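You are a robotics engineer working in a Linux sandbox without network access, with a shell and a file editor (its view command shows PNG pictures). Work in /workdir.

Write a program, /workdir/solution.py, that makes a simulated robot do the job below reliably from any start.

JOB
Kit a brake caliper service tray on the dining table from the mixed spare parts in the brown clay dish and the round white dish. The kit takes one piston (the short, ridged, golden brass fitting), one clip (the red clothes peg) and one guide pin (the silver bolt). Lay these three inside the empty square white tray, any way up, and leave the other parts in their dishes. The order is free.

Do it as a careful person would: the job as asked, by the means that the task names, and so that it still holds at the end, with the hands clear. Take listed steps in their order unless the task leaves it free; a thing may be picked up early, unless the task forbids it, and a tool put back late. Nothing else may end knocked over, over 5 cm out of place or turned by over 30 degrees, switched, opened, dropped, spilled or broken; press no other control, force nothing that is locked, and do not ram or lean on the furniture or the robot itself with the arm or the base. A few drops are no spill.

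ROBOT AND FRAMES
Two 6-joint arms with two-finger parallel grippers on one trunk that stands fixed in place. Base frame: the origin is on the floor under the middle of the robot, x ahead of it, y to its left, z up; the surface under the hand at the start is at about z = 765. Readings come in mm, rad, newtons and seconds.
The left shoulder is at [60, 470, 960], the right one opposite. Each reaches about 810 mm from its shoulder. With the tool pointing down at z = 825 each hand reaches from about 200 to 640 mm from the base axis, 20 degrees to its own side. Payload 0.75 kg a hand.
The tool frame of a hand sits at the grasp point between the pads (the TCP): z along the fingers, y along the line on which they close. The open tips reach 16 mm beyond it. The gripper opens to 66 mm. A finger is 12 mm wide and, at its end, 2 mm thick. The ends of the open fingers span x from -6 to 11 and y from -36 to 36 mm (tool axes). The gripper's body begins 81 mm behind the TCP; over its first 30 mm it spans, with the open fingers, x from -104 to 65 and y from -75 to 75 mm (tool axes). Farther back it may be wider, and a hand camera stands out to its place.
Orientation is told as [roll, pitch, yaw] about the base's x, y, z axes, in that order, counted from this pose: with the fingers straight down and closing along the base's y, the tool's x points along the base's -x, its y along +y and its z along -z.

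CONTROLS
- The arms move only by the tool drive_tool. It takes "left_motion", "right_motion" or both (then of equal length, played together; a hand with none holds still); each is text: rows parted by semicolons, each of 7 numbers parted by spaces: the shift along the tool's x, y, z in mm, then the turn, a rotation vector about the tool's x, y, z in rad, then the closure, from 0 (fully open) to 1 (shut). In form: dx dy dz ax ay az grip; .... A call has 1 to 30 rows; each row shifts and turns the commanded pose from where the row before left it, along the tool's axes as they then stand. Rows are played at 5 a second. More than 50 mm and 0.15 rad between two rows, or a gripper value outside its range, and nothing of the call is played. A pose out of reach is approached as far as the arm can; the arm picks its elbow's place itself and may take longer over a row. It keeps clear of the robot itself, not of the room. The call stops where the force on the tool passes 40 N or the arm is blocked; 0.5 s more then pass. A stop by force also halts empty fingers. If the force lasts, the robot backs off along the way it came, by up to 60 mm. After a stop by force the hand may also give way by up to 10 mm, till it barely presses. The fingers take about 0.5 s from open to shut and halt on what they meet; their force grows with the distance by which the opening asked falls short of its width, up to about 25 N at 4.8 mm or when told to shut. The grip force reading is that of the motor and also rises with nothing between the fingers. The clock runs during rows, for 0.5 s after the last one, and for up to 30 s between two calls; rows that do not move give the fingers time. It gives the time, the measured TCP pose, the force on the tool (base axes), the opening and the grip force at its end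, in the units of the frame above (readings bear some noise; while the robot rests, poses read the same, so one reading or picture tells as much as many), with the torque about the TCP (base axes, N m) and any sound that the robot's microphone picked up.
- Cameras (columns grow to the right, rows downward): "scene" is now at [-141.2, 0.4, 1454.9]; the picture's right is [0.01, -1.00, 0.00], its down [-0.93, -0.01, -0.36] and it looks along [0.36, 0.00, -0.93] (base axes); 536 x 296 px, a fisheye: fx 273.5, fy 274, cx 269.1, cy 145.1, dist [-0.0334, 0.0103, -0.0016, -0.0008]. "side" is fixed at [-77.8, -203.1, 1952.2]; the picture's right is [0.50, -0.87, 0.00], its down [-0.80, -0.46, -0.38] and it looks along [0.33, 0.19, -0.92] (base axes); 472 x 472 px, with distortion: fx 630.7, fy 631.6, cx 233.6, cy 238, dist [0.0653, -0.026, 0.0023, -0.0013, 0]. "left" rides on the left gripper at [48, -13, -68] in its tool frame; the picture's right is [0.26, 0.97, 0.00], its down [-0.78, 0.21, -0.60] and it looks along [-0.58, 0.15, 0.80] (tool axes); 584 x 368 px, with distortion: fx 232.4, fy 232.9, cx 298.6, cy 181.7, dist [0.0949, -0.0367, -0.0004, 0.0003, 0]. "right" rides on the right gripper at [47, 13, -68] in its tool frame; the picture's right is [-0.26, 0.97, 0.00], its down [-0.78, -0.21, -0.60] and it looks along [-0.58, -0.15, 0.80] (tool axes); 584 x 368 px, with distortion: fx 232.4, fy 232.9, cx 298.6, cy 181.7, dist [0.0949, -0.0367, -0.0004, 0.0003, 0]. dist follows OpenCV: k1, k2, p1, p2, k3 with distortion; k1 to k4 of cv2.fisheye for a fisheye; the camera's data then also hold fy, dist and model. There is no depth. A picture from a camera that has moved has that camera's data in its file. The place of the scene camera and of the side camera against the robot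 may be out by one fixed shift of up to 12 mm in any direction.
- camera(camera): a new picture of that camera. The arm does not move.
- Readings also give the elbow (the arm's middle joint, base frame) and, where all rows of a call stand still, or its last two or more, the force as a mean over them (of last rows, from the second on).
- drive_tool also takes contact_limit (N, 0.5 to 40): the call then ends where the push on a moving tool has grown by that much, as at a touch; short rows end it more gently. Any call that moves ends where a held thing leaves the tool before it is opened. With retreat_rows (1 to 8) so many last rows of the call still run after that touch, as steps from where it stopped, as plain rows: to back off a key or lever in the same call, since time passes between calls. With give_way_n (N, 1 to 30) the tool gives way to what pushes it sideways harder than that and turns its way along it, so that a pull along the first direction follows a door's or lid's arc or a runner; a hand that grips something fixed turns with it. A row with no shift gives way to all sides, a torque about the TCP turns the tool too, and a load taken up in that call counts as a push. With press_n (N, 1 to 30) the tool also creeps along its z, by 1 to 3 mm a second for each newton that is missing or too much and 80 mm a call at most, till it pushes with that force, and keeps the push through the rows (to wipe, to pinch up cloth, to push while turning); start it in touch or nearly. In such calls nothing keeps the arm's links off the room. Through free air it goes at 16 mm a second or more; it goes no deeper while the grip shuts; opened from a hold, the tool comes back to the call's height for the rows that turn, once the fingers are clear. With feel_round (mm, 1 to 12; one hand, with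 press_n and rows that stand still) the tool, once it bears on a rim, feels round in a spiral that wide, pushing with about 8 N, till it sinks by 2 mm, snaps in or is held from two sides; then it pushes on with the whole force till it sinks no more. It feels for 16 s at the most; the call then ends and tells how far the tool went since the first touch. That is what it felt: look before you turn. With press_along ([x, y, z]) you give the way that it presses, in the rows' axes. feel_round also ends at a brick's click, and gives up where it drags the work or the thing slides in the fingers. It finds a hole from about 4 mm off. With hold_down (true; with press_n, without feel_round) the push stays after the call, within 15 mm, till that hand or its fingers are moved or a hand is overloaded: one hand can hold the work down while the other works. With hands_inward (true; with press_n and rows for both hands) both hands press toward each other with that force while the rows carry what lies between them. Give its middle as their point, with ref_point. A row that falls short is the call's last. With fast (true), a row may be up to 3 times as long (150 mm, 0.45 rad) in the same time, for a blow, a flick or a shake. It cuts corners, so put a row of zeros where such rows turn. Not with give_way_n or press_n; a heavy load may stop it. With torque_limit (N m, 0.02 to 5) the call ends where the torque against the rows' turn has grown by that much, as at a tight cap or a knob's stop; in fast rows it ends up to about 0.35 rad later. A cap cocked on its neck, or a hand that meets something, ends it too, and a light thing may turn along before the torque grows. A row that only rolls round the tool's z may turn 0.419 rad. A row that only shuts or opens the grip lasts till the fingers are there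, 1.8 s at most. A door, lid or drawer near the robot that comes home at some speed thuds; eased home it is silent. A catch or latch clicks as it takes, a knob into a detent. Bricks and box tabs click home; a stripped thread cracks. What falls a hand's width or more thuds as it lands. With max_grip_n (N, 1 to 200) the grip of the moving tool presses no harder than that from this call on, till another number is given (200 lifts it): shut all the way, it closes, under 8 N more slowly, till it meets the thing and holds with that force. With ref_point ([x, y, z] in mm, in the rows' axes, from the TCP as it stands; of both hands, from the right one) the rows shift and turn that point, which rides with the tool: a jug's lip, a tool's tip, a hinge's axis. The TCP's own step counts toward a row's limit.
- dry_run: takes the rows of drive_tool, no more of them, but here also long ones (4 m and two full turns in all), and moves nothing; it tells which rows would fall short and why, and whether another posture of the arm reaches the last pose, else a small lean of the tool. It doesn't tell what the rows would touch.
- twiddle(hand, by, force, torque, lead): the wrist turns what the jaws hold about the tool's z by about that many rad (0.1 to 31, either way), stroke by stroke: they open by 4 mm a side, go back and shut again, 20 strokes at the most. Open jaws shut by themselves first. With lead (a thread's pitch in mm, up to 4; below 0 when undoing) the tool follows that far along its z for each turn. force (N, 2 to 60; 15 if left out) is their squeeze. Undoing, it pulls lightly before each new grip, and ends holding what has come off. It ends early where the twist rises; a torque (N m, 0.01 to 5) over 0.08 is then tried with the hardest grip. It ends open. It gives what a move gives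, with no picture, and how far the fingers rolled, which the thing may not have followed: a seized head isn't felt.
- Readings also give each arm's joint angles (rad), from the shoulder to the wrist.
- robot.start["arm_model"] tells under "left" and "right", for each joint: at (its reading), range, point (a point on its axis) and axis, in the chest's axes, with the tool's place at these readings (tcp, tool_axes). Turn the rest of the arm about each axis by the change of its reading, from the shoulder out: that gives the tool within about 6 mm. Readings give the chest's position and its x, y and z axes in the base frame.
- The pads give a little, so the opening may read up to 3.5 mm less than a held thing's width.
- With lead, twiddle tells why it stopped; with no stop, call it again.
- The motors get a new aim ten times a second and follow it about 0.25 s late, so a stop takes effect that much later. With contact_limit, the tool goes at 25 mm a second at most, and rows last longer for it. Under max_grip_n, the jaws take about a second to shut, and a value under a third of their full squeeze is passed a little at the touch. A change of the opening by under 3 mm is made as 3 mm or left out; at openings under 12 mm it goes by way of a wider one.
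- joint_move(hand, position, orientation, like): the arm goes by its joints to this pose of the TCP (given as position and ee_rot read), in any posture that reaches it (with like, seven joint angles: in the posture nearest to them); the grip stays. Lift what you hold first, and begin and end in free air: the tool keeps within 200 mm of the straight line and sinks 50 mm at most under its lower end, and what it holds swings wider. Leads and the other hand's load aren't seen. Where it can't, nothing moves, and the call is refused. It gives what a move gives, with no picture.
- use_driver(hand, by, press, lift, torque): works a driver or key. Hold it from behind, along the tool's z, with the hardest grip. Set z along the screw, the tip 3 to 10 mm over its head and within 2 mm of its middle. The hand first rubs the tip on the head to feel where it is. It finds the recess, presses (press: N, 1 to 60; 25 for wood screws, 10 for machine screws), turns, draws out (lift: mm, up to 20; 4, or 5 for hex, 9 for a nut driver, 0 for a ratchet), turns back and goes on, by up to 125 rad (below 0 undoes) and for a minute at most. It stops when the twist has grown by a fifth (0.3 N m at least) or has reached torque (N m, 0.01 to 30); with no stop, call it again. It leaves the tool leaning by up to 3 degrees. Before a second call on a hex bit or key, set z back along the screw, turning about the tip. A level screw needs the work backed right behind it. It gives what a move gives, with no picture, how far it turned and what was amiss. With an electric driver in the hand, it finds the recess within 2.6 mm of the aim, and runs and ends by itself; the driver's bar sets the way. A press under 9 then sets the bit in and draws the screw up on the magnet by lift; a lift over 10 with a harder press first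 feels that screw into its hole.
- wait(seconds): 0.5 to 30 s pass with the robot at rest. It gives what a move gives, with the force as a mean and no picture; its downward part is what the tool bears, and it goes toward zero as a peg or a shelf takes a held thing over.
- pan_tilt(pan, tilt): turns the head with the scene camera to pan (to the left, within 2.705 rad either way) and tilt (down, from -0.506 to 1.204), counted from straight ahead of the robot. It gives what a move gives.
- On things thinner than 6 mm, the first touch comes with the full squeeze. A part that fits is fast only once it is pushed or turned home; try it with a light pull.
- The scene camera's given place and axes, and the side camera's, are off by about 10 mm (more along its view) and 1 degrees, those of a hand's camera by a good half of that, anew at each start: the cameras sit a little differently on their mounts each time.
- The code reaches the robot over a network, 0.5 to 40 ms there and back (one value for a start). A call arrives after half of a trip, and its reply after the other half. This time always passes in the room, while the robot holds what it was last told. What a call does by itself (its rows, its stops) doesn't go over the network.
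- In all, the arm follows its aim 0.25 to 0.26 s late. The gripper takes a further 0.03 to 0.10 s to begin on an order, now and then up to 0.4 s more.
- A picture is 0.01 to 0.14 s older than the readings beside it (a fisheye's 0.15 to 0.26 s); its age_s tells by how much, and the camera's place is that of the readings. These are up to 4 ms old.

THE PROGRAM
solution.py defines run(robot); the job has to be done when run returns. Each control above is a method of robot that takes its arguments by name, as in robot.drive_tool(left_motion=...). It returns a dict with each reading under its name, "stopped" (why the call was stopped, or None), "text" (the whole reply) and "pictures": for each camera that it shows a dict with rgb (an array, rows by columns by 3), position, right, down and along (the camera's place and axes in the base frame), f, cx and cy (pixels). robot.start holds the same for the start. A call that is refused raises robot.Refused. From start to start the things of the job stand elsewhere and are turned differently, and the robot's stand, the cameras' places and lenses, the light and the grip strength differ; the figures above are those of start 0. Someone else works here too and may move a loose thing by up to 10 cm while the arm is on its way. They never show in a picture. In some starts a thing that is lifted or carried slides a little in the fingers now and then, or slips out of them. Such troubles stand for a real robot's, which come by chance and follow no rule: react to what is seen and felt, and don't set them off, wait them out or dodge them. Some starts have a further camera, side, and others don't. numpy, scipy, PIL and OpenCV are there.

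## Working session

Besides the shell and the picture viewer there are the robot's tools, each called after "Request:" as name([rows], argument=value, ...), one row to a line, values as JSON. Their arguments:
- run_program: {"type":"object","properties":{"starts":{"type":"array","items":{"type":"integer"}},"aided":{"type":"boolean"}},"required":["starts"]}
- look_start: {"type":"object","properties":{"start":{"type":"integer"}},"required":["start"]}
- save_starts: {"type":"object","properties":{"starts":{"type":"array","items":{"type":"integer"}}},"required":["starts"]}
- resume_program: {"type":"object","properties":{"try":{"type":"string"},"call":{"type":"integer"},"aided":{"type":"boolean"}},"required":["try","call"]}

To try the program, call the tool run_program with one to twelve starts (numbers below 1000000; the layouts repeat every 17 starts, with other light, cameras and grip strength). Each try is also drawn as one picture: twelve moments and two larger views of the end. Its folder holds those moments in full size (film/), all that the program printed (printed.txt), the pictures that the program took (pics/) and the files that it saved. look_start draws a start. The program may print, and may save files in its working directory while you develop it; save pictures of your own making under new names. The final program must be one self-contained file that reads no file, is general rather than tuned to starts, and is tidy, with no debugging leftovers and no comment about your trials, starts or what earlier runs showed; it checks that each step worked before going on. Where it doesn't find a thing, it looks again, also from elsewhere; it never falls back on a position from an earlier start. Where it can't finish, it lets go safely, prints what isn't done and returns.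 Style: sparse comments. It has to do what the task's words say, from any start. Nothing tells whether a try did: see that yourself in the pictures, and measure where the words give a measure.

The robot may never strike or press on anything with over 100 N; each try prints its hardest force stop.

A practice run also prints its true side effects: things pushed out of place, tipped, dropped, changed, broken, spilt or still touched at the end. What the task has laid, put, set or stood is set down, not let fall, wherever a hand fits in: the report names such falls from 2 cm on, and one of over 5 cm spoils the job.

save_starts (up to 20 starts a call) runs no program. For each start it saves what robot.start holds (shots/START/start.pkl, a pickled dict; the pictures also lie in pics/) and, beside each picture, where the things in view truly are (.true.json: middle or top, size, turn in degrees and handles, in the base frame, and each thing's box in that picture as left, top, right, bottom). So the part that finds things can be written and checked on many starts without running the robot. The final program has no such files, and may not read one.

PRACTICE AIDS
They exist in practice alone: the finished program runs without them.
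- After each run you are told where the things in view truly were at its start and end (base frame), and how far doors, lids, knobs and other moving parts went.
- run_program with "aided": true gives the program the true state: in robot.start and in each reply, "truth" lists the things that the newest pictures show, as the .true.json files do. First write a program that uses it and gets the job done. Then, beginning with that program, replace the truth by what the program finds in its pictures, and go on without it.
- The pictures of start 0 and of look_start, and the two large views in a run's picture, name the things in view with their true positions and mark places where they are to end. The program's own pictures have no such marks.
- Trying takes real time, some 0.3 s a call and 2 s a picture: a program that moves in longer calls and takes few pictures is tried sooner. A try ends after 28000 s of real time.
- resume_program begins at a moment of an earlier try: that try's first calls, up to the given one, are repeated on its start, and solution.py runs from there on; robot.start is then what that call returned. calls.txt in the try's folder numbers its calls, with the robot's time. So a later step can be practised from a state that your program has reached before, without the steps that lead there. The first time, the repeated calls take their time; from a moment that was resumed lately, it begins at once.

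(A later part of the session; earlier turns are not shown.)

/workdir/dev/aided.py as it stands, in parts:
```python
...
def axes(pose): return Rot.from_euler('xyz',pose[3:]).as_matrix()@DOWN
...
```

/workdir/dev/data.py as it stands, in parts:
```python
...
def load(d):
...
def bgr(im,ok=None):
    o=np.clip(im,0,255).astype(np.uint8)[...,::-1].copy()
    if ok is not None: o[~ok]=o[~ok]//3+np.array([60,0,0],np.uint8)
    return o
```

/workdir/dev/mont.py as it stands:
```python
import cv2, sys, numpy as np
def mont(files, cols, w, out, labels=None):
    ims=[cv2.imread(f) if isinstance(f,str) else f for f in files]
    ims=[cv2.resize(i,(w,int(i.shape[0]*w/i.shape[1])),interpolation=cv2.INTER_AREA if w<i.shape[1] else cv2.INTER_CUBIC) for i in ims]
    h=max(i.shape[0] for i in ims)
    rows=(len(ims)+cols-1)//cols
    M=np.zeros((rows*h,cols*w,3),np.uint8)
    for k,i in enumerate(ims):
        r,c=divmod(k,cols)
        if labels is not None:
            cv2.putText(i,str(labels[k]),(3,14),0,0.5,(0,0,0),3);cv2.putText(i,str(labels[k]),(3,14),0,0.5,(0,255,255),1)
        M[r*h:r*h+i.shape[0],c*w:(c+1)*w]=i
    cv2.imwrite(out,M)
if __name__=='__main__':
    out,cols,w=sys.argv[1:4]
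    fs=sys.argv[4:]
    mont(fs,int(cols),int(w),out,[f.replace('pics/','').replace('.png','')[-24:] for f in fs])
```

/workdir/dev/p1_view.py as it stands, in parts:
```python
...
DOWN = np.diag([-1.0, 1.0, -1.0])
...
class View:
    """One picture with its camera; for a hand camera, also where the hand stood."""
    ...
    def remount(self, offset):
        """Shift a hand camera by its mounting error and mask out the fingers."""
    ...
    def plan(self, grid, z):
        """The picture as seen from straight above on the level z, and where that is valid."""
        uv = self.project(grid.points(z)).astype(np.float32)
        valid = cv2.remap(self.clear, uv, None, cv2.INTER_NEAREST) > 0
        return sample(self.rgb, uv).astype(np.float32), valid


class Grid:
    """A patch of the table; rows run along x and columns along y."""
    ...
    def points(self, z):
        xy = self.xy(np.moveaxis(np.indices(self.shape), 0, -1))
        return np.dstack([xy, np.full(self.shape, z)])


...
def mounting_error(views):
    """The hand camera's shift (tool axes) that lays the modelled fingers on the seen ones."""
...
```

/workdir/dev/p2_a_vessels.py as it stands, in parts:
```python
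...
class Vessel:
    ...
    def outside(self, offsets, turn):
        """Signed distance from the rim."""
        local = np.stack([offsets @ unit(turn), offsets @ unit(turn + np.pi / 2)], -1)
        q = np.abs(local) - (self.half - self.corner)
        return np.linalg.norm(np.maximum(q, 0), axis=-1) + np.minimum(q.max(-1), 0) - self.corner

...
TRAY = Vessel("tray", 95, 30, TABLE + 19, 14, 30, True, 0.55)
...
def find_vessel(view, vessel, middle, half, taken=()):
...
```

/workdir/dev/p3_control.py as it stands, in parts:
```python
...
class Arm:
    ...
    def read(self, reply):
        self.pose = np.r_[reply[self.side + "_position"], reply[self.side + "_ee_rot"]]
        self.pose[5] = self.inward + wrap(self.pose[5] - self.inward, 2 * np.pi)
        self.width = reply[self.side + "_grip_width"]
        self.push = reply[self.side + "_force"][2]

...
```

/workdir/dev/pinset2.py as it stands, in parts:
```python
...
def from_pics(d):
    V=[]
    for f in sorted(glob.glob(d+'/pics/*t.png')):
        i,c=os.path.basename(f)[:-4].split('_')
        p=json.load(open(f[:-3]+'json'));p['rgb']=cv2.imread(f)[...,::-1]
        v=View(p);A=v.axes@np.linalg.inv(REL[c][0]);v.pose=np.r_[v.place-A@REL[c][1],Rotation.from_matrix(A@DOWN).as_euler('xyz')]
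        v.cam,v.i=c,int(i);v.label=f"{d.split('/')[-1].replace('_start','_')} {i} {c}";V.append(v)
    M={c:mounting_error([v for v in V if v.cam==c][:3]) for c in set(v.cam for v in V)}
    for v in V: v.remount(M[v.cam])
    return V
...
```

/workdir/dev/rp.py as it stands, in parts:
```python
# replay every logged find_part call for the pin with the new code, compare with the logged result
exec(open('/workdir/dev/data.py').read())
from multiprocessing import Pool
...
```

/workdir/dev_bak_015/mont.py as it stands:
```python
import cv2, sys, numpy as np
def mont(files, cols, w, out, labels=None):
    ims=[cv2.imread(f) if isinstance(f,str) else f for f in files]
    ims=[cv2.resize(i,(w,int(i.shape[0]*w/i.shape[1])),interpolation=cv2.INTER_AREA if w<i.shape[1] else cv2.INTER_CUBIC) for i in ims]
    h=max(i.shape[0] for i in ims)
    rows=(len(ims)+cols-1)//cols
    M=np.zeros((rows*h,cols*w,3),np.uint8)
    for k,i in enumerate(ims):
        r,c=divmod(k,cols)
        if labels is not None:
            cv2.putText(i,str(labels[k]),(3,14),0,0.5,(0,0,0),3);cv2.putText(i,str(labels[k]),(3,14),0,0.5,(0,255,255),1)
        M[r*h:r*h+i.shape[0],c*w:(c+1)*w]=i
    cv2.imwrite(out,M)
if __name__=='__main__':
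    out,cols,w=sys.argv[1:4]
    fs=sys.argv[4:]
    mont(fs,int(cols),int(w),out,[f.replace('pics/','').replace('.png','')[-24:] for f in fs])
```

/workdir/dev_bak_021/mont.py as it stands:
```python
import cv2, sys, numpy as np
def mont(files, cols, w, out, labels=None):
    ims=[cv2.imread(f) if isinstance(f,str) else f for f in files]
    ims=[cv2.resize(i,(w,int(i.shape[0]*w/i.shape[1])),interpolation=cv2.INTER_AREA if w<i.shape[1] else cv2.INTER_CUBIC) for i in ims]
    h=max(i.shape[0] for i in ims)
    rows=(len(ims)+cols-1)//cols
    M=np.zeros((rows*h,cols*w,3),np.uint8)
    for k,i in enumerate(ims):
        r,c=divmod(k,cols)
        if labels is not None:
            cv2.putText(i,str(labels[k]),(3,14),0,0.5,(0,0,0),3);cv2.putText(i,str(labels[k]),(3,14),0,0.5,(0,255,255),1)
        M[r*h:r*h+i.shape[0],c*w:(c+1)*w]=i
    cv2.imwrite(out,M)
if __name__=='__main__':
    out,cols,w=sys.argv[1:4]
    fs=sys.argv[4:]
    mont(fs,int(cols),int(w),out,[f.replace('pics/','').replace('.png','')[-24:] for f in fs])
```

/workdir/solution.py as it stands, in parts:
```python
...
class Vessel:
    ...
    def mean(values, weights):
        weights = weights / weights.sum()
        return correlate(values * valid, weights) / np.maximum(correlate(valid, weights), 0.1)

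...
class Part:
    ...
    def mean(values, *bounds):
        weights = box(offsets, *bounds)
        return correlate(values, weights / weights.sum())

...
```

Request:
run_program(starts=[416,417,419,420,421,423,433,439,450,456,430,429])

```text
start 416: the program ran to its end; ended at 186 s after 125 calls; force stops 0; side effects: none; picture: runs/023_start416/film.png
truly, at the start (base frame, mm): hose coupling middle [385.0, 389.0, 782.0], turned -90.0 degrees; enamel tray middle [370.0, 189.0, 776.0], turned -90.0 degrees; clothes peg middle [340.0, -11.0, 773.0], turned -90.0 degrees; coach bolt middle [405.0, -11.0, 777.0], turned -90.0 degrees; clothes peg jaw middle [340.0, -16.0, 781.0], turned to -0.0 degrees (shut 0.0, open 11.0); saucer dish middle [370.0, -11.0, 777.0], turned -90.0 degrees; hex nut middle [373.0, -51.0, 774.0], turned -90.0 degrees; basil plant middle [592.0, 37.0, 943.0], turned -82.0 degrees; plant saucer middle [595.0, 35.0, 774.0], turned -82.0 degrees; clay casserole dish middle [410.0, 389.0, 787.0], turned -90.0 degrees; battery cell middle [440.0, 389.0, 778.0], turned -90.0 degrees
truly, at the end (base frame, mm): hose coupling middle [411.0, 207.0, 781.0], turned -90.0 degrees; enamel tray middle [370.0, 188.0, 776.0], turned -90.0 degrees; clothes peg middle [327.0, 194.0, 773.0], turned -88.0 degrees; coach bolt middle [366.0, 203.0, 777.0], turned -90.0 degrees; clay casserole dish middle [408.0, 389.0, 787.0], turned -90.0 degrees; battery cell middle [438.0, 390.0, 778.0], turned -90.0 degrees; clothes peg jaw middle [327.0, 189.0, 781.0], turned to -0.0 degrees (shut 0.0, open 11.0)
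truly, parts that move: clothes peg jaw turns from 0 (shut) to 11 (open) degrees: -0 at the start, -0 to -0 on the way, -0 at the end
The piston, the clip and the guide pin lie in the tray.

start 417: the program ran to its end; ended at 203 s after 131 calls; force stops 0; side effects: none; picture: runs/023_start417/film.png
truly, at the start (base frame, mm): hose coupling middle [385.0, 212.0, 782.0], turned -90.0 degrees; enamel tray middle [370.0, 12.0, 776.0], turned -90.0 degrees; clothes peg middle [340.0, -188.0, 773.0], turned -90.0 degrees; coach bolt middle [405.0, -188.0, 777.0], turned -90.0 degrees; basil plant middle [592.0, -141.0, 943.0], turned -82.0 degrees; hex nut middle [373.0, -228.0, 774.0], turned -90.0 degrees; saucer dish middle [370.0, -188.0, 777.0], turned -90.0 degrees; clothes peg jaw middle [340.0, -193.0, 781.0], turned to -0.0 degrees (shut 0.0, open 11.0); clay casserole dish middle [410.0, 212.0, 787.0], turned -90.0 degrees; battery cell middle [440.0, 212.0, 778.0], turned -90.0 degrees; plant saucer middle [595.0, -143.0, 774.0], turned -82.0 degrees
truly, at the end (base frame, mm): hose coupling middle [415.0, 33.0, 781.0], turned -90.0 degrees; enamel tray middle [371.0, 12.0, 776.0], turned -90.0 degrees; clothes peg middle [332.0, 5.0, 773.0], turned -89.0 degrees; coach bolt middle [372.0, 6.0, 777.0], turned -89.0 degrees; hex nut middle [373.0, -228.0, 774.0], turned -90.0 degrees; clay casserole dish middle [411.0, 213.0, 787.0], turned -91.0 degrees; saucer dish middle [369.0, -189.0, 777.0], turned -90.0 degrees; battery cell middle [441.0, 213.0, 778.0], turned -91.0 degrees
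truly, parts that move: clothes peg jaw turns from 0 (shut) to 11 (open) degrees: -0 at the start, -0 to -0 on the way, -0 at the end
The piston, the clip and the guide pin lie in the tray.

start 419: the program ran to its end; ended at 179 s after 121 calls; force stops 0; side effects: none; picture: runs/023_start419/film.png
truly, at the start (base frame, mm): hose coupling middle [385.0, 92.0, 782.0], turned -90.0 degrees; enamel tray middle [370.0, -108.0, 776.0], turned -90.0 degrees; clothes peg middle [340.0, -308.0, 773.0], turned -90.0 degrees; coach bolt middle [405.0, -308.0, 777.0], turned -90.0 degrees; clothes peg jaw middle [340.0, -313.0, 781.0], turned to -0.0 degrees (shut 0.0, open 11.0); clay casserole dish middle [410.0, 92.0, 787.0], turned -90.0 degrees; hex nut middle [373.0, -348.0, 774.0], turned -90.0 degrees; saucer dish middle [370.0, -308.0, 777.0], turned -90.0 degrees; battery cell middle [440.0, 92.0, 778.0], turned -90.0 degrees; basil plant middle [592.0, -261.0, 943.0], turned -82.0 degrees; plant saucer middle [595.0, -263.0, 774.0], turned -82.0 degrees
truly, at the end (base frame, mm): hose coupling middle [412.0, -119.0, 781.0], turned -90.0 degrees; enamel tray middle [370.0, -108.0, 776.0], turned -90.0 degrees; clothes peg middle [328.0, -119.0, 773.0], turned -91.0 degrees; coach bolt middle [368.0, -118.0, 777.0], turned -91.0 degrees; hex nut middle [373.0, -348.0, 774.0], turned -90.0 degrees; saucer dish middle [370.0, -308.0, 777.0], turned -90.0 degrees; basil plant middle [592.0, -261.0, 943.0], turned -82.0 degrees; clothes peg jaw middle [328.0, -124.0, 781.0], turned to -0.0 degrees (shut 0.0, open 11.0); plant saucer middle [595.0, -263.0, 774.0], turned -82.0 degrees; clay casserole dish middle [410.0, 92.0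, 787.0], turned -90.0 degrees
truly, parts that move: clothes peg jaw turns from 0 (shut) to 11 (open) degrees: -0 at the start, -0 to -0 on the way, -0 at the end
The piston, the clip and the guide pin lie in the tray.

start 420: the program ran to its end; ended at 202 s after 132 calls; force stops 0; side effects: none; picture: runs/023_start420/film.png
truly, at the start (base frame, mm): hose coupling middle [385.0, 204.0, 782.0], turned -90.0 degrees; enamel tray middle [370.0, 4.0, 776.0], turned -90.0 degrees; clothes peg middle [340.0, -196.0, 773.0], turned -90.0 degrees; coach bolt middle [405.0, -196.0, 777.0], turned -90.0 degrees; clay casserole dish middle [410.0, 204.0, 787.0], turned -90.0 degrees; battery cell middle [440.0, 204.0, 778.0], turned -90.0 degrees; clothes peg jaw middle [340.0, -201.0, 781.0], turned to -0.0 degrees (shut 0.0, open 11.0); saucer dish middle [370.0, -196.0, 777.0], turned -90.0 degrees; hex nut middle [373.0, -236.0, 774.0], turned -90.0 degrees; basil plant middle [592.0, -148.0, 943.0], turned -82.0 degrees; plant saucer middle [595.0, -150.0, 774.0], turned -82.0 degrees
truly, at the end (base frame, mm): hose coupling middle [403.0, 18.0, 781.0], turned -93.0 degrees; enamel tray middle [370.0, 4.0, 776.0], turned -90.0 degrees; clothes peg middle [325.0, 4.0, 773.0], turned -90.0 degrees; coach bolt middle [358.0, -4.0, 777.0], turned -91.0 degrees; hex nut middle [374.0, -236.0, 774.0], turned -90.0 degrees; saucer dish middle [370.0, -196.0, 777.0], turned -90.0 degrees; clay casserole dish middle [408.0, 204.0, 787.0], turned -89.0 degrees; battery cell middle [438.0, 204.0, 778.0], turned -89.0 degrees
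truly, parts that move: clothes peg jaw turns from 0 (shut) to 11 (open) degrees: -0 at the start, -0 to -0 on the way, -0 at the end
The piston, the clip and the guide pin lie in the tray.

start 421: the program ran to its end; ended at 195 s after 127 calls; force stops 0; side effects: none; picture: runs/023_start421/film.png
truly, at the start (base frame, mm): hose coupling middle [385.0, 146.0, 782.0], turned -90.0 degrees; enamel tray middle [370.0, -54.0, 776.0], turned -90.0 degrees; coach bolt middle [405.0, -254.0, 777.0], turned -90.0 degrees; clay casserole dish middle [410.0, 146.0, 787.0], turned -90.0 degrees; battery cell middle [440.0, 146.0, 778.0], turned -90.0 degrees; hex nut middle [373.0, -294.0, 774.0], turned -90.0 degrees; clothes peg jaw middle [340.0, -259.0, 781.0], turned to -0.0 degrees (shut 0.0, open 11.0); saucer dish middle [370.0, -254.0, 777.0], turned -90.0 degrees; basil plant middle [592.0, -206.0, 943.0], turned -82.0 degrees; plant saucer middle [595.0, -208.0, 774.0], turned -82.0 degrees
truly, at the end (base frame, mm): hose coupling middle [415.0, -29.0, 781.0], turned -90.0 degrees; enamel tray middle [370.0, -54.0, 776.0], turned -90.0 degrees; clothes peg middle [335.0, -55.0, 773.0], turned -90.0 degrees; coach bolt middle [371.0, -58.0, 777.0], turned -90.0 degrees; hex nut middle [373.0, -295.0, 774.0], turned -90.0 degrees; saucer dish middle [370.0, -255.0, 777.0], turned -90.0 degrees; clay casserole dish middle [407.0, 148.0, 787.0], turned -90.0 degrees; battery cell middle [437.0, 148.0, 778.0], turned -90.0 degrees; basil plant middle [592.0, -206.0, 943.0], turned -82.0 degrees
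truly, parts that move: clothes peg jaw turns from 0 (shut) to 11 (open) degrees: -0 at the start, -0 to -0 on the way, -0 at the end
The piston, the clip and the guide pin lie in the tray.

start 423: the program ran to its end; ended at 205 s after 132 calls; force stops 0; side effects: none; picture: runs/023_start423/film.png
truly, at the start (base frame, mm): hose coupling middle [385.0, 177.0, 782.0], turned -90.0 degrees; enamel tray middle [370.0, -23.0, 776.0], turned -90.0 degrees; clothes peg middle [340.0, -223.0, 773.0], turned -90.0 degrees; coach bolt middle [405.0, -223.0, 777.0], turned -90.0 degrees; hex nut middle [373.0, -263.0, 774.0], turned -90.0 degrees; clothes peg jaw middle [340.0, -228.0, 781.0], turned to -0.0 degrees (shut 0.0, open 11.0); saucer dish middle [370.0, -223.0, 777.0], turned -90.0 degrees; basil plant middle [592.0, -176.0, 943.0], turned -82.0 degrees; clay casserole dish middle [410.0, 177.0, 787.0], turned -90.0 degrees; battery cell middle [440.0, 177.0, 778.0], turned -90.0 degrees; plant saucer middle [595.0, -178.0, 774.0], turned -82.0 degrees
truly, at the end (base frame, mm): hose coupling middle [419.0, -3.0, 781.0], turned -89.0 degrees; enamel tray middle [372.0, -21.0, 776.0], turned -90.0 degrees; clothes peg middle [335.0, -28.0, 773.0], turned -91.0 degrees; coach bolt middle [373.0, -28.0, 777.0], turned -92.0 degrees; hex nut middle [373.0, -263.0, 774.0], turned -90.0 degrees; saucer dish middle [370.0, -223.0, 777.0], turned -90.0 degrees; clay casserole dish middle [408.0, 180.0, 787.0], turned -91.0 degrees; battery cell middle [437.0, 179.0, 778.0], turned -91.0 degrees; basil plant middle [590.0, -174.0, 943.0], turned -81.0 degrees
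truly, parts that move: clothes peg jaw turns from 0 (shut) to 11 (open) degrees: -0 at the start, -0 to -0 on the way, -0 at the end
The piston, the clip and the guide pin lie in the tray.

start 433: the program ran to its end; ended at 184 s after 120 calls; force stops 0; side effects: none; picture: runs/023_start433/film.png
truly, at the start (base frame, mm): hose coupling middle [385.0, 389.0, 782.0], turned -90.0 degrees; enamel tray middle [370.0, 189.0, 776.0], turned -90.0 degrees; clothes peg middle [340.0, -11.0, 773.0], turned -90.0 degrees; coach bolt middle [405.0, -11.0, 777.0], turned -90.0 degrees; clothes peg jaw middle [340.0, -16.0, 781.0], turned to -0.0 degrees (shut 0.0, open 11.0); saucer dish middle [370.0, -11.0, 777.0], turned -90.0 degrees; hex nut middle [373.0, -51.0, 774.0], turned -90.0 degrees; clay casserole dish middle [410.0, 389.0, 787.0], turned -90.0 degrees; basil plant middle [592.0, 37.0, 943.0], turned -82.0 degrees; battery cell middle [440.0, 389.0, 778.0], turned -90.0 degrees; plant saucer middle [595.0, 35.0, 774.0], turned -82.0 degrees; woven tablecloth middle [703.0, 277.0, 717.0], its own corners [[128.0, 974.0, 464.0], [230.0, -577.0, 532.0], [1236.0, -541.0, 530.0], [1203.0, 1015.0, 472.0]], 63% lying open
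truly, at the end (base frame, mm): hose coupling middle [413.0, 203.0, 781.0], turned -91.0 degrees; enamel tray middle [370.0, 189.0, 776.0], turned -90.0 degrees; clothes peg middle [331.0, 203.0, 773.0], turned -87.0 degrees; coach bolt middle [371.0, 204.0, 777.0], turned -86.0 degrees; clay casserole dish middle [411.0, 389.0, 787.0], turned -90.0 degrees; battery cell middle [441.0, 389.0, 778.0], turned -90.0 degrees; clothes peg jaw middle [332.0, 198.0, 781.0], turned to -0.0 degrees (shut 0.0, open 11.0)
truly, parts that move: clothes peg jaw turns from 0 (shut) to 11 (open) degrees: -0 at the start, -0 to -0 on the way, -0 at the end
The piston, the clip and the guide pin lie in the tray.

start 439: the program ran to its end; ended at 184 s after 127 calls; force stops 0; side effects: none; picture: runs/023_start439/film.png
truly, at the start (base frame, mm): hose coupling middle [385.0, 346.0, 782.0], turned -90.0 degrees; enamel tray middle [370.0, 146.0, 776.0], turned -90.0 degrees; clothes peg middle [340.0, -54.0, 773.0], turned -90.0 degrees; coach bolt middle [405.0, -54.0, 777.0], turned -90.0 degrees; clothes peg jaw middle [340.0, -59.0, 781.0], turned to -0.0 degrees (shut 0.0, open 11.0); saucer dish middle [370.0, -54.0, 777.0], turned -90.0 degrees; hex nut middle [373.0, -94.0, 774.0], turned -90.0 degrees; basil plant middle [592.0, -7.0, 943.0], turned -82.0 degrees; clay casserole dish middle [410.0, 346.0, 787.0], turned -90.0 degrees; battery cell middle [440.0, 346.0, 778.0], turned -90.0 degrees; plant saucer middle [595.0, -9.0, 774.0], turned -82.0 degrees
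truly, at the end (base frame, mm): hose coupling middle [407.0, 159.0, 781.0], turned -91.0 degrees; enamel tray middle [370.0, 145.0, 776.0], turned -89.0 degrees; clothes peg middle [311.0, 148.0, 773.0], turned -92.0 degrees; coach bolt middle [360.0, 155.0, 777.0], turned -89.0 degrees; clay casserole dish middle [410.0, 346.0, 787.0], turned -90.0 degrees; battery cell middle [440.0, 346.0, 778.0], turned -90.0 degrees; clothes peg jaw middle [311.0, 142.0, 781.0], turned to -0.0 degrees (shut 0.0, open 11.0); hex nut middle [374.0, -95.0, 774.0], turned -90.0 degrees
truly, parts that move: clothes peg jaw turns from 0 (shut) to 11 (open) degrees: -0 at the start, -0 to 0.1 on the way, -0 at the end
The piston, the clip and the guide pin lie in the tray.

start 450: the program ran to its end; ended at 181 s after 125 calls; force stops 0; side effects: none; picture: runs/023_start450/film.png
truly, at the start (base frame, mm): hose coupling middle [385.0, 389.0, 782.0], turned -90.0 degrees; enamel tray middle [370.0, 189.0, 776.0], turned -90.0 degrees; clothes peg middle [340.0, -11.0, 773.0], turned -90.0 degrees; coach bolt middle [405.0, -11.0, 777.0], turned -90.0 degrees; clothes peg jaw middle [340.0, -16.0, 781.0], turned to -0.0 degrees (shut 0.0, open 11.0); saucer dish middle [370.0, -11.0, 777.0], turned -90.0 degrees; hex nut middle [373.0, -51.0, 774.0], turned -90.0 degrees; basil plant middle [592.0, 37.0, 943.0], turned -82.0 degrees; clay casserole dish middle [410.0, 389.0, 787.0], turned -90.0 degrees; battery cell middle [440.0, 389.0, 778.0], turned -90.0 degrees; plant saucer middle [595.0, 35.0, 774.0], turned -82.0 degrees
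truly, at the end (base frame, mm): hose coupling middle [423.0, 257.0, 788.0], turned -89.0 degrees; enamel tray middle [369.0, 196.0, 776.0], turned -89.0 degrees; clothes peg middle [332.0, 207.0, 773.0], turned -86.0 degrees; coach bolt middle [364.0, 224.0, 777.0], turned -84.0 degrees; clay casserole dish middle [409.0, 389.0, 787.0], turned -90.0 degrees; battery cell middle [439.0, 389.0, 778.0], turned -90.0 degrees; clothes peg jaw middle [332.0, 202.0, 781.0], turned to -0.0 degrees (shut 0.0, open 11.0)
truly, parts that move: clothes peg jaw turns from 0 (shut) to 11 (open) degrees: -0 at the start, -0 to -0 on the way, -0 at the end
The piston, the clip and the guide pin lie in the tray.

start 456: the program ran to its end; ended at 178 s after 123 calls; force stops 0; side effects: none; picture: runs/023_start456/film.png
truly, at the start (base frame, mm): hose coupling middle [385.0, 346.0, 782.0], turned -90.0 degrees; enamel tray middle [370.0, 146.0, 776.0], turned -90.0 degrees; clothes peg middle [340.0, -54.0, 773.0], turned -90.0 degrees; coach bolt middle [405.0, -54.0, 777.0], turned -90.0 degrees; clay casserole dish middle [410.0, 346.0, 787.0], turned -90.0 degrees; battery cell middle [440.0, 346.0, 778.0], turned -90.0 degrees; clothes peg jaw middle [340.0, -59.0, 781.0], turned to -0.0 degrees (shut 0.0, open 11.0); saucer dish middle [370.0, -54.0, 777.0], turned -90.0 degrees; hex nut middle [373.0, -94.0, 774.0], turned -90.0 degrees; basil plant middle [592.0, -7.0, 943.0], turned -82.0 degrees; plant saucer middle [595.0, -9.0, 774.0], turned -82.0 degrees
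truly, at the end (base frame, mm): hose coupling middle [406.0, 161.0, 781.0], turned -88.0 degrees; enamel tray middle [370.0, 144.0, 776.0], turned -89.0 degrees; clothes peg middle [319.0, 135.0, 773.0], turned -91.0 degrees; coach bolt middle [357.0, 154.0, 777.0], turned -89.0 degrees; clay casserole dish middle [410.0, 346.0, 787.0], turned -90.0 degrees; battery cell middle [440.0, 346.0, 778.0], turned -90.0 degrees; clothes peg jaw middle [319.0, 129.0, 781.0], turned to -0.0 degrees (shut 0.0, open 11.0); hex nut middle [369.0, -95.0, 774.0], turned -92.0 degrees
truly, parts that move: clothes peg jaw turns from 0 (shut) to 11 (open) degrees: -0 at the start, -0 to -0 on the way, -0 at the end
The piston, the clip and the guide pin lie in the tray.

start 430: the program ran to its end; ended at 182 s after 129 calls; force stops 0; side effects: none; picture: runs/023_start430/film.png
truly, at the start (base frame, mm): hose coupling middle [385.0, 380.0, 782.0], turned -90.0 degrees; enamel tray middle [370.0, 180.0, 776.0], turned -90.0 degrees; clothes peg middle [340.0, -20.0, 773.0], turned -90.0 degrees; coach bolt middle [405.0, -20.0, 777.0], turned -90.0 degrees; clothes peg jaw middle [340.0, -25.0, 781.0], turned to -0.0 degrees (shut 0.0, open 11.0); hex nut middle [373.0, -60.0, 774.0], turned -90.0 degrees; saucer dish middle [370.0, -20.0, 777.0], turned -90.0 degrees; basil plant middle [592.0, 27.0, 943.0], turned -82.0 degrees; clay casserole dish middle [410.0, 380.0, 787.0], turned -90.0 degrees; battery cell middle [440.0, 380.0, 778.0], turned -90.0 degrees; plant saucer middle [595.0, 25.0, 774.0], turned -82.0 degrees
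truly, at the end (base frame, mm): hose coupling middle [410.0, 181.0, 781.0], turned -90.0 degrees; enamel tray middle [370.0, 180.0, 776.0], turned -90.0 degrees; clothes peg middle [320.0, 182.0, 773.0], turned -90.0 degrees; coach bolt middle [360.0, 188.0, 777.0], turned -90.0 degrees; clay casserole dish middle [409.0, 381.0, 787.0], turned -91.0 degrees; battery cell middle [439.0, 380.0, 778.0], turned -91.0 degrees; clothes peg jaw middle [320.0, 177.0, 781.0], turned to -0.0 degrees (shut 0.0, open 11.0)
truly, parts that move: clothes peg jaw turns from 0 (shut) to 11 (open) degrees: -0 at the start, -0 to -0 on the way, -0 at the end
The piston, the clip and the guide pin lie in the tray.

start 429: the program ran to its end; ended at 182 s after 123 calls; force stops 0; side effects: none; picture: runs/023_start429/film.png
truly, at the start (base frame, mm): hose coupling middle [385.0, 347.0, 782.0], turned -90.0 degrees; enamel tray middle [370.0, 147.0, 776.0], turned -90.0 degrees; clothes peg middle [340.0, -53.0, 773.0], turned -90.0 degrees; coach bolt middle [405.0, -53.0, 777.0], turned -90.0 degrees; clothes peg jaw middle [340.0, -58.0, 781.0], turned to -0.0 degrees (shut 0.0, open 11.0); saucer dish middle [370.0, -53.0, 777.0], turned -90.0 degrees; hex nut middle [373.0, -93.0, 774.0], turned -90.0 degrees; clay casserole dish middle [410.0, 347.0, 787.0], turned -90.0 degrees; battery cell middle [440.0, 347.0, 778.0], turned -90.0 degrees; basil plant middle [592.0, -5.0, 943.0], turned -82.0 degrees; plant saucer middle [595.0, -7.0, 774.0], turned -82.0 degrees; woven tablecloth middle [703.0, 277.0, 717.0], its own corners [[128.0, 974.0, 464.0], [230.0, -577.0, 532.0], [1236.0, -541.0, 530.0], [1203.0, 1015.0, 472.0]], 63% lying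 open
truly, at the end (base frame, mm): hose coupling middle [410.0, 159.0, 781.0], turned -91.0 degrees; enamel tray middle [370.0, 147.0, 776.0], turned -90.0 degrees; clothes peg middle [331.0, 158.0, 773.0], turned -90.0 degrees; coach bolt middle [367.0, 160.0, 777.0], turned -90.0 degrees; clay casserole dish middle [410.0, 347.0, 787.0], turned -90.0 degrees; battery cell middle [440.0, 347.0, 778.0], turned -90.0 degrees; clothes peg jaw middle [331.0, 153.0, 781.0], turned to -0.0 degrees (shut 0.0, open 11.0); hex nut middle [373.0, -94.0, 774.0], turned -91.0 degrees
truly, parts that move: clothes peg jaw turns from 0 (shut) to 11 (open) degrees: -0 at the start, -0 to -0 on the way, -0 at the end
The piston, the clip and the guide pin lie in the tray.
```

View /workdir/runs/023_start450/film.png

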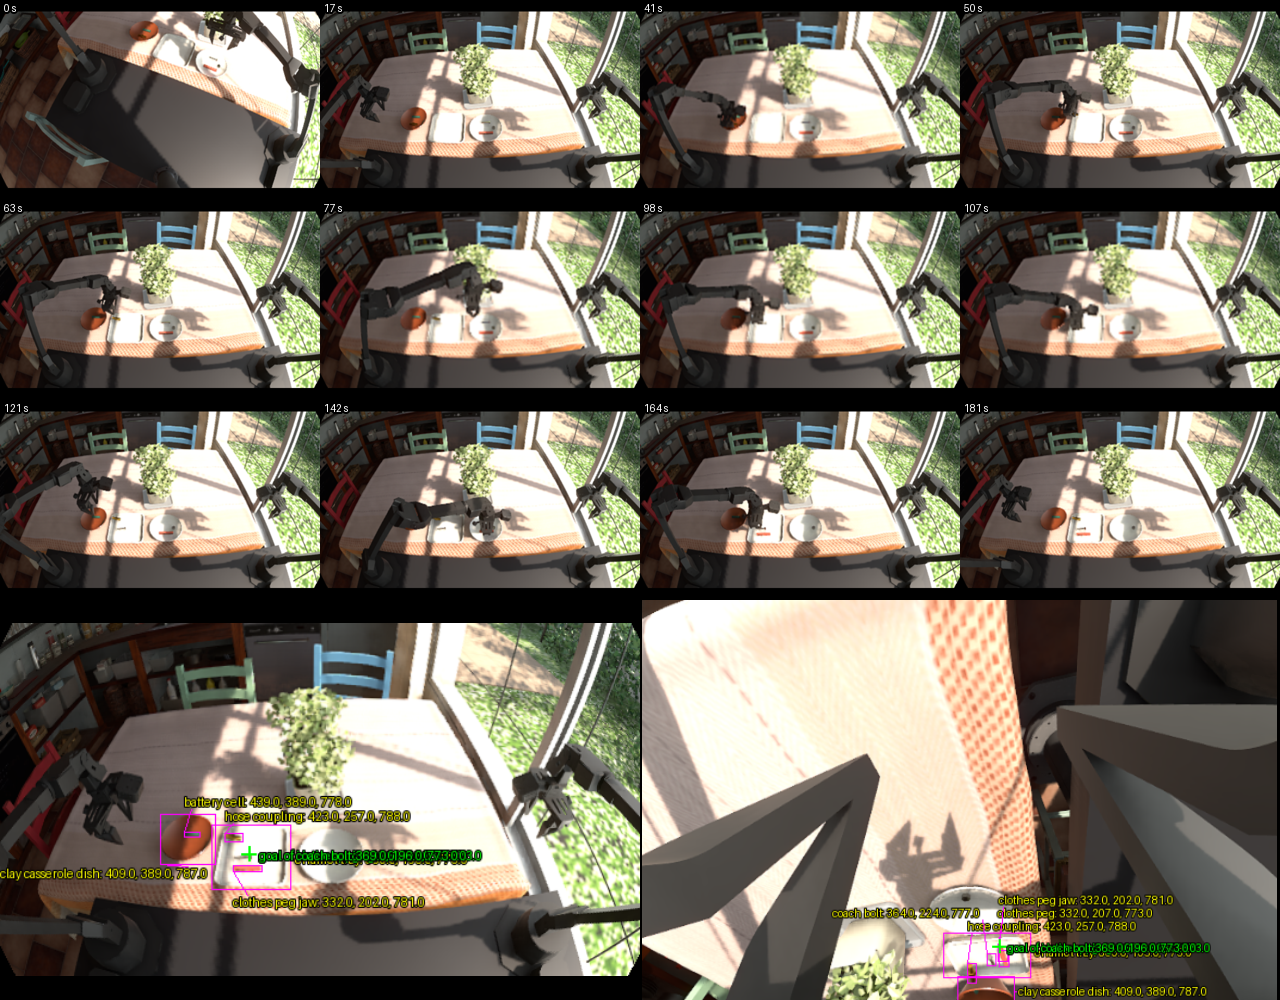

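```bash
cd /workdir/runs/023_start450; head -50 calls.txt | cut -c1-150; ls pics | grep png | head -24 | tr '\n' ' '; cat printed.txt
```

```text
1 4.0 s drive_tool
2 8.3 s drive_tool
3 9.6 s pan_tilt
4 10.6 s wait
5 10.7 s camera
6 16.5 s camera
7 19.9 s drive_tool
8 19.9 s camera
9 22.1 s drive_tool
10 22.2 s camera
11 25.4 s camera
12 30.1 s drive_tool
13 30.1 s camera
14 35.1 s drive_tool
15 35.1 s camera
16 37.2 s drive_tool
17 37.2 s camera
18 38.7 s drive_tool
19 39.6 s drive_tool
20 40.5 s drive_tool
21 41.2 s drive_tool
22 42.0 s drive_tool
23 42.9 s drive_tool
24 43.8 s drive_tool
25 43.8 s camera
26 47.2 s drive_tool
27 49.8 s drive_tool
28 49.8 s camera
29 53.2 s drive_tool
30 54.1 s drive_tool
31 55.0 s drive_tool
32 55.9 s drive_tool
33 56.9 s drive_tool
34 57.6 s drive_tool
35 58.3 s drive_tool
36 59.2 s drive_tool
37 60.1 s drive_tool
38 61.0 s drive_tool
39 61.8 s drive_tool
40 62.9 s drive_tool
41 62.9 s camera
42 66.4 s drive_tool
43 66.5 s camera
44 68.0 s drive_tool
45 68.0 s camera
46 70.6 s camera
47 77.4 s drive_tool
48 77.4 s camera
49 80.0 s drive_tool
50 80.1 s camera
000_left.png 000_right.png 000_scene.png 000_side.png 006_scene.png 007_scene.png 009_left.png 012_left.png 013_scene.png 015_left.png 018_left.png 020_left.png 029_scene.png 033_scene.png 048_scene.png 050_left.png 053_left.png 054_scene.png 057_left.png 059_left.png 061_left.png 072_scene.png 078_scene.png 080_scene.png The piston, the clip and the guide pin lie in the tray.
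```

```bash
cd /workdir/dev; cat > fp.py <<'E'
exec(open('/workdir/dev/data.py').read())
REL=pickle.load(open('/workdir/dev/rel.pkl','rb'))
def from_pics(d):
    V=[]
    for f in sorted(glob.glob(d+'/pics/*.png')):
        i,c=os.path.basename(f)[:-4].split('_')
        p=json.load(open(f[:-3]+'json'));p['rgb']=cv2.imread(f)[...,::-1]
        v=View(p)
        if c in REL: A=v.axes@np.linalg.inv(REL[c][0]);v.pose=np.r_[v.place-A@REL[c][1],Rotation.from_matrix(A@DOWN).as_euler('xyz')]
        v.cam,v.i=c,int(i);v.label=f"{d.split('/')[-1].replace('_start','_')} {i} {c}";V.append(v)
    M={c:mounting_error([v for v in V if v.cam==c][:4]) for c in REL}
    for v in V:
        if v.cam in M: v.remount(M[v.cam])
    return V
def draw(v,ves,ss,c):
    g=Grid(c,170,1);I,ok=v.plan(g,ves.rim);o=bgr(I,ok)
    for s,col in zip(ss,((0,200,0),(255,0,255))): o[abs(ves.outside(g.points(0)[...,:2]-s.xy,s.turn))<.6]=col
    return o[::-1,::-1]
E
cat > v450.py <<'E'
exec(open('/workdir/dev/fp.py').read())
V=from_pics('/workdir/runs/023_start450');ims=[];lab=[];c=np.array([370,189.])
for v in V:
    if v.i in (6,7,9,12,13,29,33,48,50,53,54,72):
        s=find_vessel(v,TRAY,c,125 if v.cam=='scene' else 70);print(v.label,s.xy,round(np.degrees(s.turn)),round(float(s.score),2))
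        ims.append(draw(v,TRAY,[s],c));lab.append(v.label)
mont(ims,4,341,'m.png',lab)
E
python v450.py
```

```text
023_450 006 scene [365.  176.5] 0 0.77
023_450 007 scene [365.  176.5] 0 0.81
023_450 009 left [382.5 214. ] -3 0.94
023_450 012 left [382.5 231.5] -3 0.68
023_450 013 scene [365.  176.5] 0 0.68
023_450 029 scene [365.  176.5] 0 0.81
023_450 033 scene [365.  176.5] 0 0.73
023_450 048 scene [362.5 184. ] 0 0.68
023_450 050 left [367.5 216.5] -3 0.73
023_450 053 left [372.5 226.5] 0 0.77
023_450 054 scene [362.5 184. ] 0 0.69
023_450 072 scene [365. 184.] 0 0.87
```

View /workdir/dev/m.png

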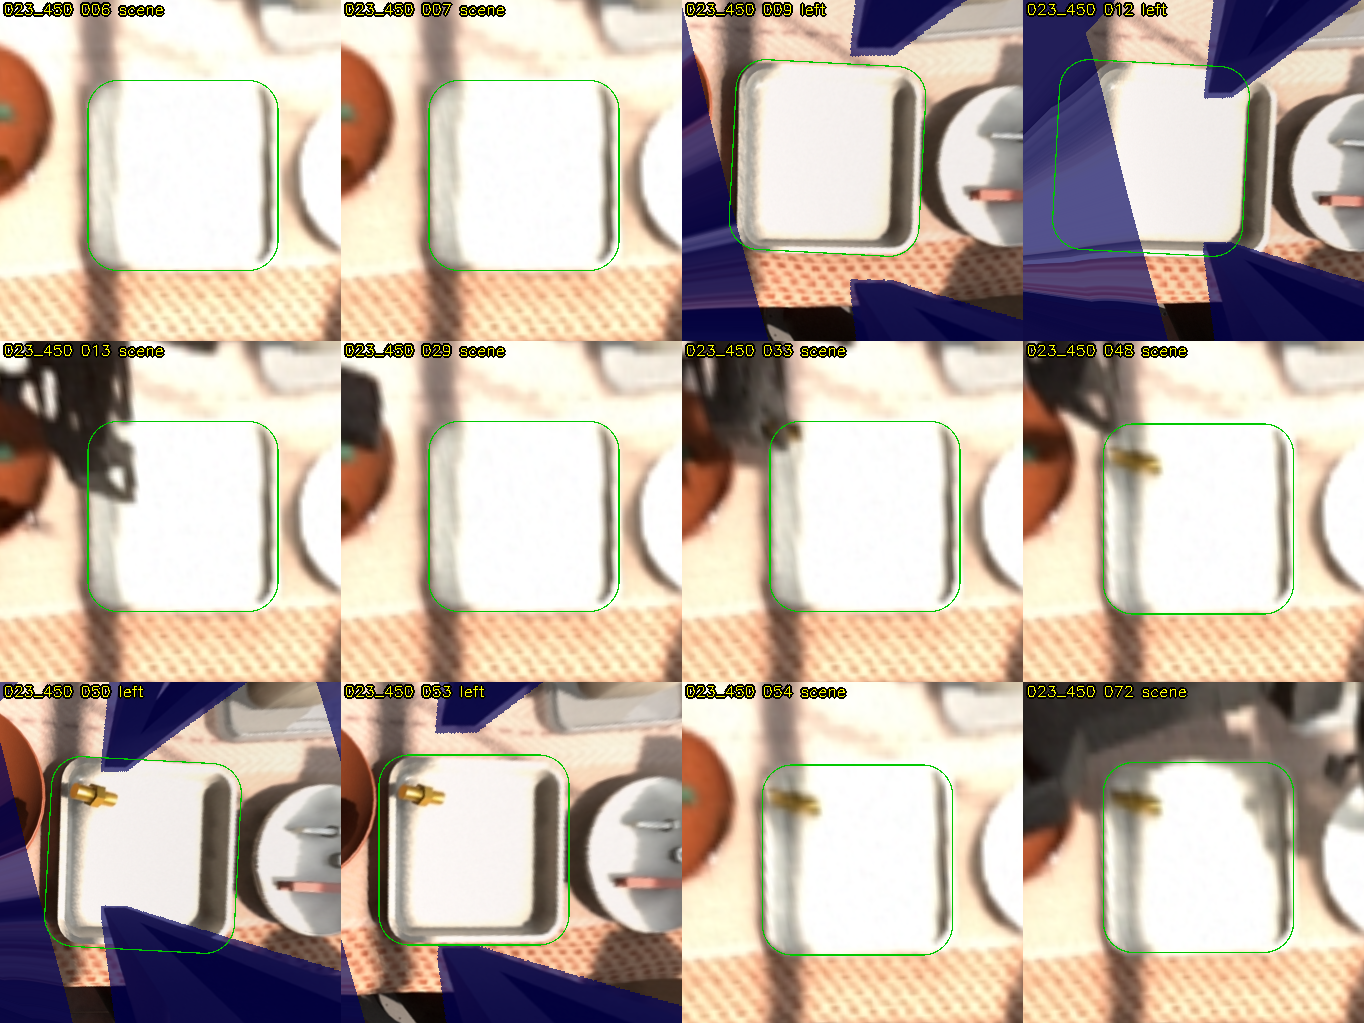

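```bash
cd /workdir/dev; cat > te.py <<'E'
import re,glob,json,numpy as np,os,pickle
np.set_printoptions(suppress=True,precision=1,linewidth=200)
def truth(n):
    T={}
    for k in (n%17,n%17+17):
        for f in glob.glob(f'/workdir/shots/{k}/pics/*.true.json'):
            for t in json.load(open(f))['things']: T[t['name']]=np.array(t['centre'][:2]) if 'centre' in t else None
    return T
R=[];lab=[]
for d in sorted(glob.glob('/workdir/runs/0*')):
    if not os.path.exists(d+'/notes.txt') or '_PLAN' in open(d+'/solution.py').read(): continue
    n=int(d.split('start')[-1]);T=truth(n)['enamel tray'];head=None;H=[]
    for l in open(d+'/notes.txt'):
        m=re.match(r'(\d+) find_vessel\( tray \[(.*?)\] (.*?)\) -> <(-?\d+),(-?\d+) (-?\d+)d s(\S+)',l)
        if not m: continue
        xy=np.array([m[4],m[5]],float)-T
        if head is None: head=xy
        if m[3]=='70': H.append((xy,float(m[7]),int(m[1])))
    for a,b in zip(H[::2],H[1::2]): R.append(np.r_[head,a[0],b[0],a[1],b[1]]);lab.append((n,a[2]))
R=np.array(R);h,n,f=R[:,:2],R[:,2:4],R[:,4:6];print(len(R))
def st(name,e): d=np.linalg.norm(e,axis=1);print(f'{name:22}',e.mean(0),e.std(0),abs(e).max(0),np.percentile(d,[50,90,99,100]),[lab[i] for i in np.argsort(-d)[:3]])
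st('head',h);st('near',n);st('far',f);st('near-far',n-f)
for k in(.4,.7,1): st(f'ex {k}',n+k*(n-f))
e=n+.7*(n-f)
for w in(.3,.5): st(f'ex+head {w}',(1-w)*e+w*h);st(f'near+head {w}',(1-w)*n+w*h)
st('far+head',.35*f+.65*h);st('ex-head',e-h)
st('clip',h+np.clip(.6*(e-h),-15,15))
pickle.dump((R,lab),open('te.pkl','wb'))
E
python te.py
```

```text
256
head                   [6.7 5.2] [11.8 12.4] [38. 29.] [18.1 28.1 40.9 40.9] [(100, 10), (100, 45), (100, 52)]
near                   [0.2 5.5] [ 5.2 10.8] [15. 40.] [10.  21.5 29.5 40.4] [(1001, 46), (800008, 83), (217, 50)]
far                    [-1.3  6.7] [ 8.9 13.1] [30. 33.] [13.6 27.  33.5 34.5] [(115, 54), (115, 54), (115, 127)]
near-far               [ 1.5 -1.2] [4.5 5.2] [15. 40.] [ 4.6 11.2 14.4 40.8] [(800008, 83), (1001, 46), (900009, 10)]
ex 0.4                 [0.8 5. ] [ 4.1 10.5] [14. 50.] [ 8.  20.1 30.1 50.3] [(1001, 46), (800008, 83), (217, 50)]
ex 0.7                 [1.3 4.7] [ 3.7 10.5] [15.5 61. ] [ 6.9 19.  30.5 61.2] [(800008, 83), (1001, 46), (217, 50)]
ex 1                   [1.7 4.3] [ 3.8 10.8] [17. 73.] [ 6.4 18.3 30.9 73. ] [(800008, 83), (1001, 46), (217, 50)]
ex+head 0.3            [2.9 4.8] [4.3 8.2] [14.9 49.3] [ 7.8 14.9 27.2 49.6] [(800008, 83), (1001, 46), (108, 120)]
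near+head 0.3          [2.1 5.4] [5.1 8.2] [14.9 32.5] [ 8.4 18.6 27.3 33. ] [(1001, 46), (800008, 83), (108, 120)]
ex+head 0.5            [4.  4.9] [6.1 8.1] [21.5 41.5] [ 9.3 18.1 27.3 42. ] [(800008, 83), (1001, 46), (108, 120)]
near+head 0.5          [3.4 5.4] [6.5 8. ] [21.5 27.5] [10.  19.7 27.3 28.9] [(800008, 83), (1001, 46), (108, 120)]
far+head               [3.9 5.7] [8.5 8.9] [27.5 28. ] [11.9 21.2 30.4 31.3] [(100, 45), (212, 45), (212, 83)]
ex-head                [-5.4 -0.5] [12.7 16.4] [42.1 56. ] [17.6 33.1 46.1 59.5] [(217, 50), (206, 96), (217, 10)]
clip                   [3.6 4.5] [5.6 8. ] [23. 37.] [ 8.6 16.6 28.1 37.5] [(800008, 83), (1001, 46), (108, 120)]
```

```bash
cd /workdir/dev; cat >> te.py <<'E'
print('--- with rejection')
R=np.r_[R,[[-5,-12.5,12.5,42.5,12.5,25,.68,.94]]];lab.append((450,12));h,n,f=R[:,:2],R[:,2:4],R[:,4:6]
for lim in(28,15):
    m=np.where((np.linalg.norm(n-f,axis=1)>lim)[:,None],f,n)
    for k in(.5,.7):
        for w in(0,.3,.4): st(f'{lim} {k} {w}',(1-w)*(m+k*(m-f))+w*h)
E
python te.py | sed -n '/---/,$p'; cd /workdir/runs/023_start423; ls film
```

```text
--- with rejection
28 0.5 0               [1.  4.9] [ 4.2 10.4] [18.  52.5] [ 7.6 19.6 30.2 52.8] [(450, 12), (1001, 46), (217, 50)]
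28 0.5 0.3             [2.7 4.9] [4.5 7.9] [15.  41.2] [ 8.  15.9 27.2 41.6] [(1001, 46), (450, 12), (108, 120)]
28 0.5 0.4             [3.2 5. ] [5.3 7.7] [18.2 37.5] [ 8.6 16.8 26.4 37.8] [(1001, 46), (108, 120), (108, 51)]
28 0.7 0               [1.3 4.6] [ 4.  10.4] [18.  57.5] [ 7.  19.2 30.5 57.7] [(1001, 46), (450, 12), (217, 50)]
28 0.7 0.3             [2.9 4.8] [4.4 7.9] [15.  44.8] [ 7.9 15.1 27.2 45. ] [(1001, 46), (450, 12), (108, 120)]
28 0.7 0.4             [3.4 4.8] [5.2 7.7] [18.2 40.5] [ 8.6 16.4 27.2 40.8] [(1001, 46), (450, 12), (108, 120)]
15 0.5 0               [1.  4.6] [4.2 9.7] [18. 30.] [ 7.6 19.3 27.1 31.5] [(217, 50), (108, 120), (450, 12)]
15 0.5 0.3             [2.7 4.8] [4.5 7.5] [15.  24.3] [ 8.  15.7 24.  28.2] [(108, 120), (108, 51), (108, 86)]
15 0.5 0.4             [3.2 4.8] [5.3 7.3] [18.2 23.4] [ 8.6 16.5 24.9 28. ] [(108, 120), (108, 51), (108, 86)]
15 0.7 0               [1.3 4.3] [4.  9.4] [18. 30.] [ 7.  18.9 27.1 31.7] [(217, 50), (108, 120), (450, 12)]
15 0.7 0.3             [2.9 4.6] [4.4 7.3] [15.  24.6] [ 7.9 15.1 23.9 28.4] [(108, 120), (108, 51), (108, 86)]
15 0.7 0.4             [3.4 4.7] [5.2 7.3] [18.2 23.6] [ 8.6 16.3 25.  28.2] [(108, 120), (108, 51), (108, 86)]
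00_0s.png
01_17s.png
02_42s.png
03_54s.png
04_68s.png
05_84s.png
06_102s.png
07_124s.png
08_138s.png
09_157s.png
10_182s.png
11_205s.png
```

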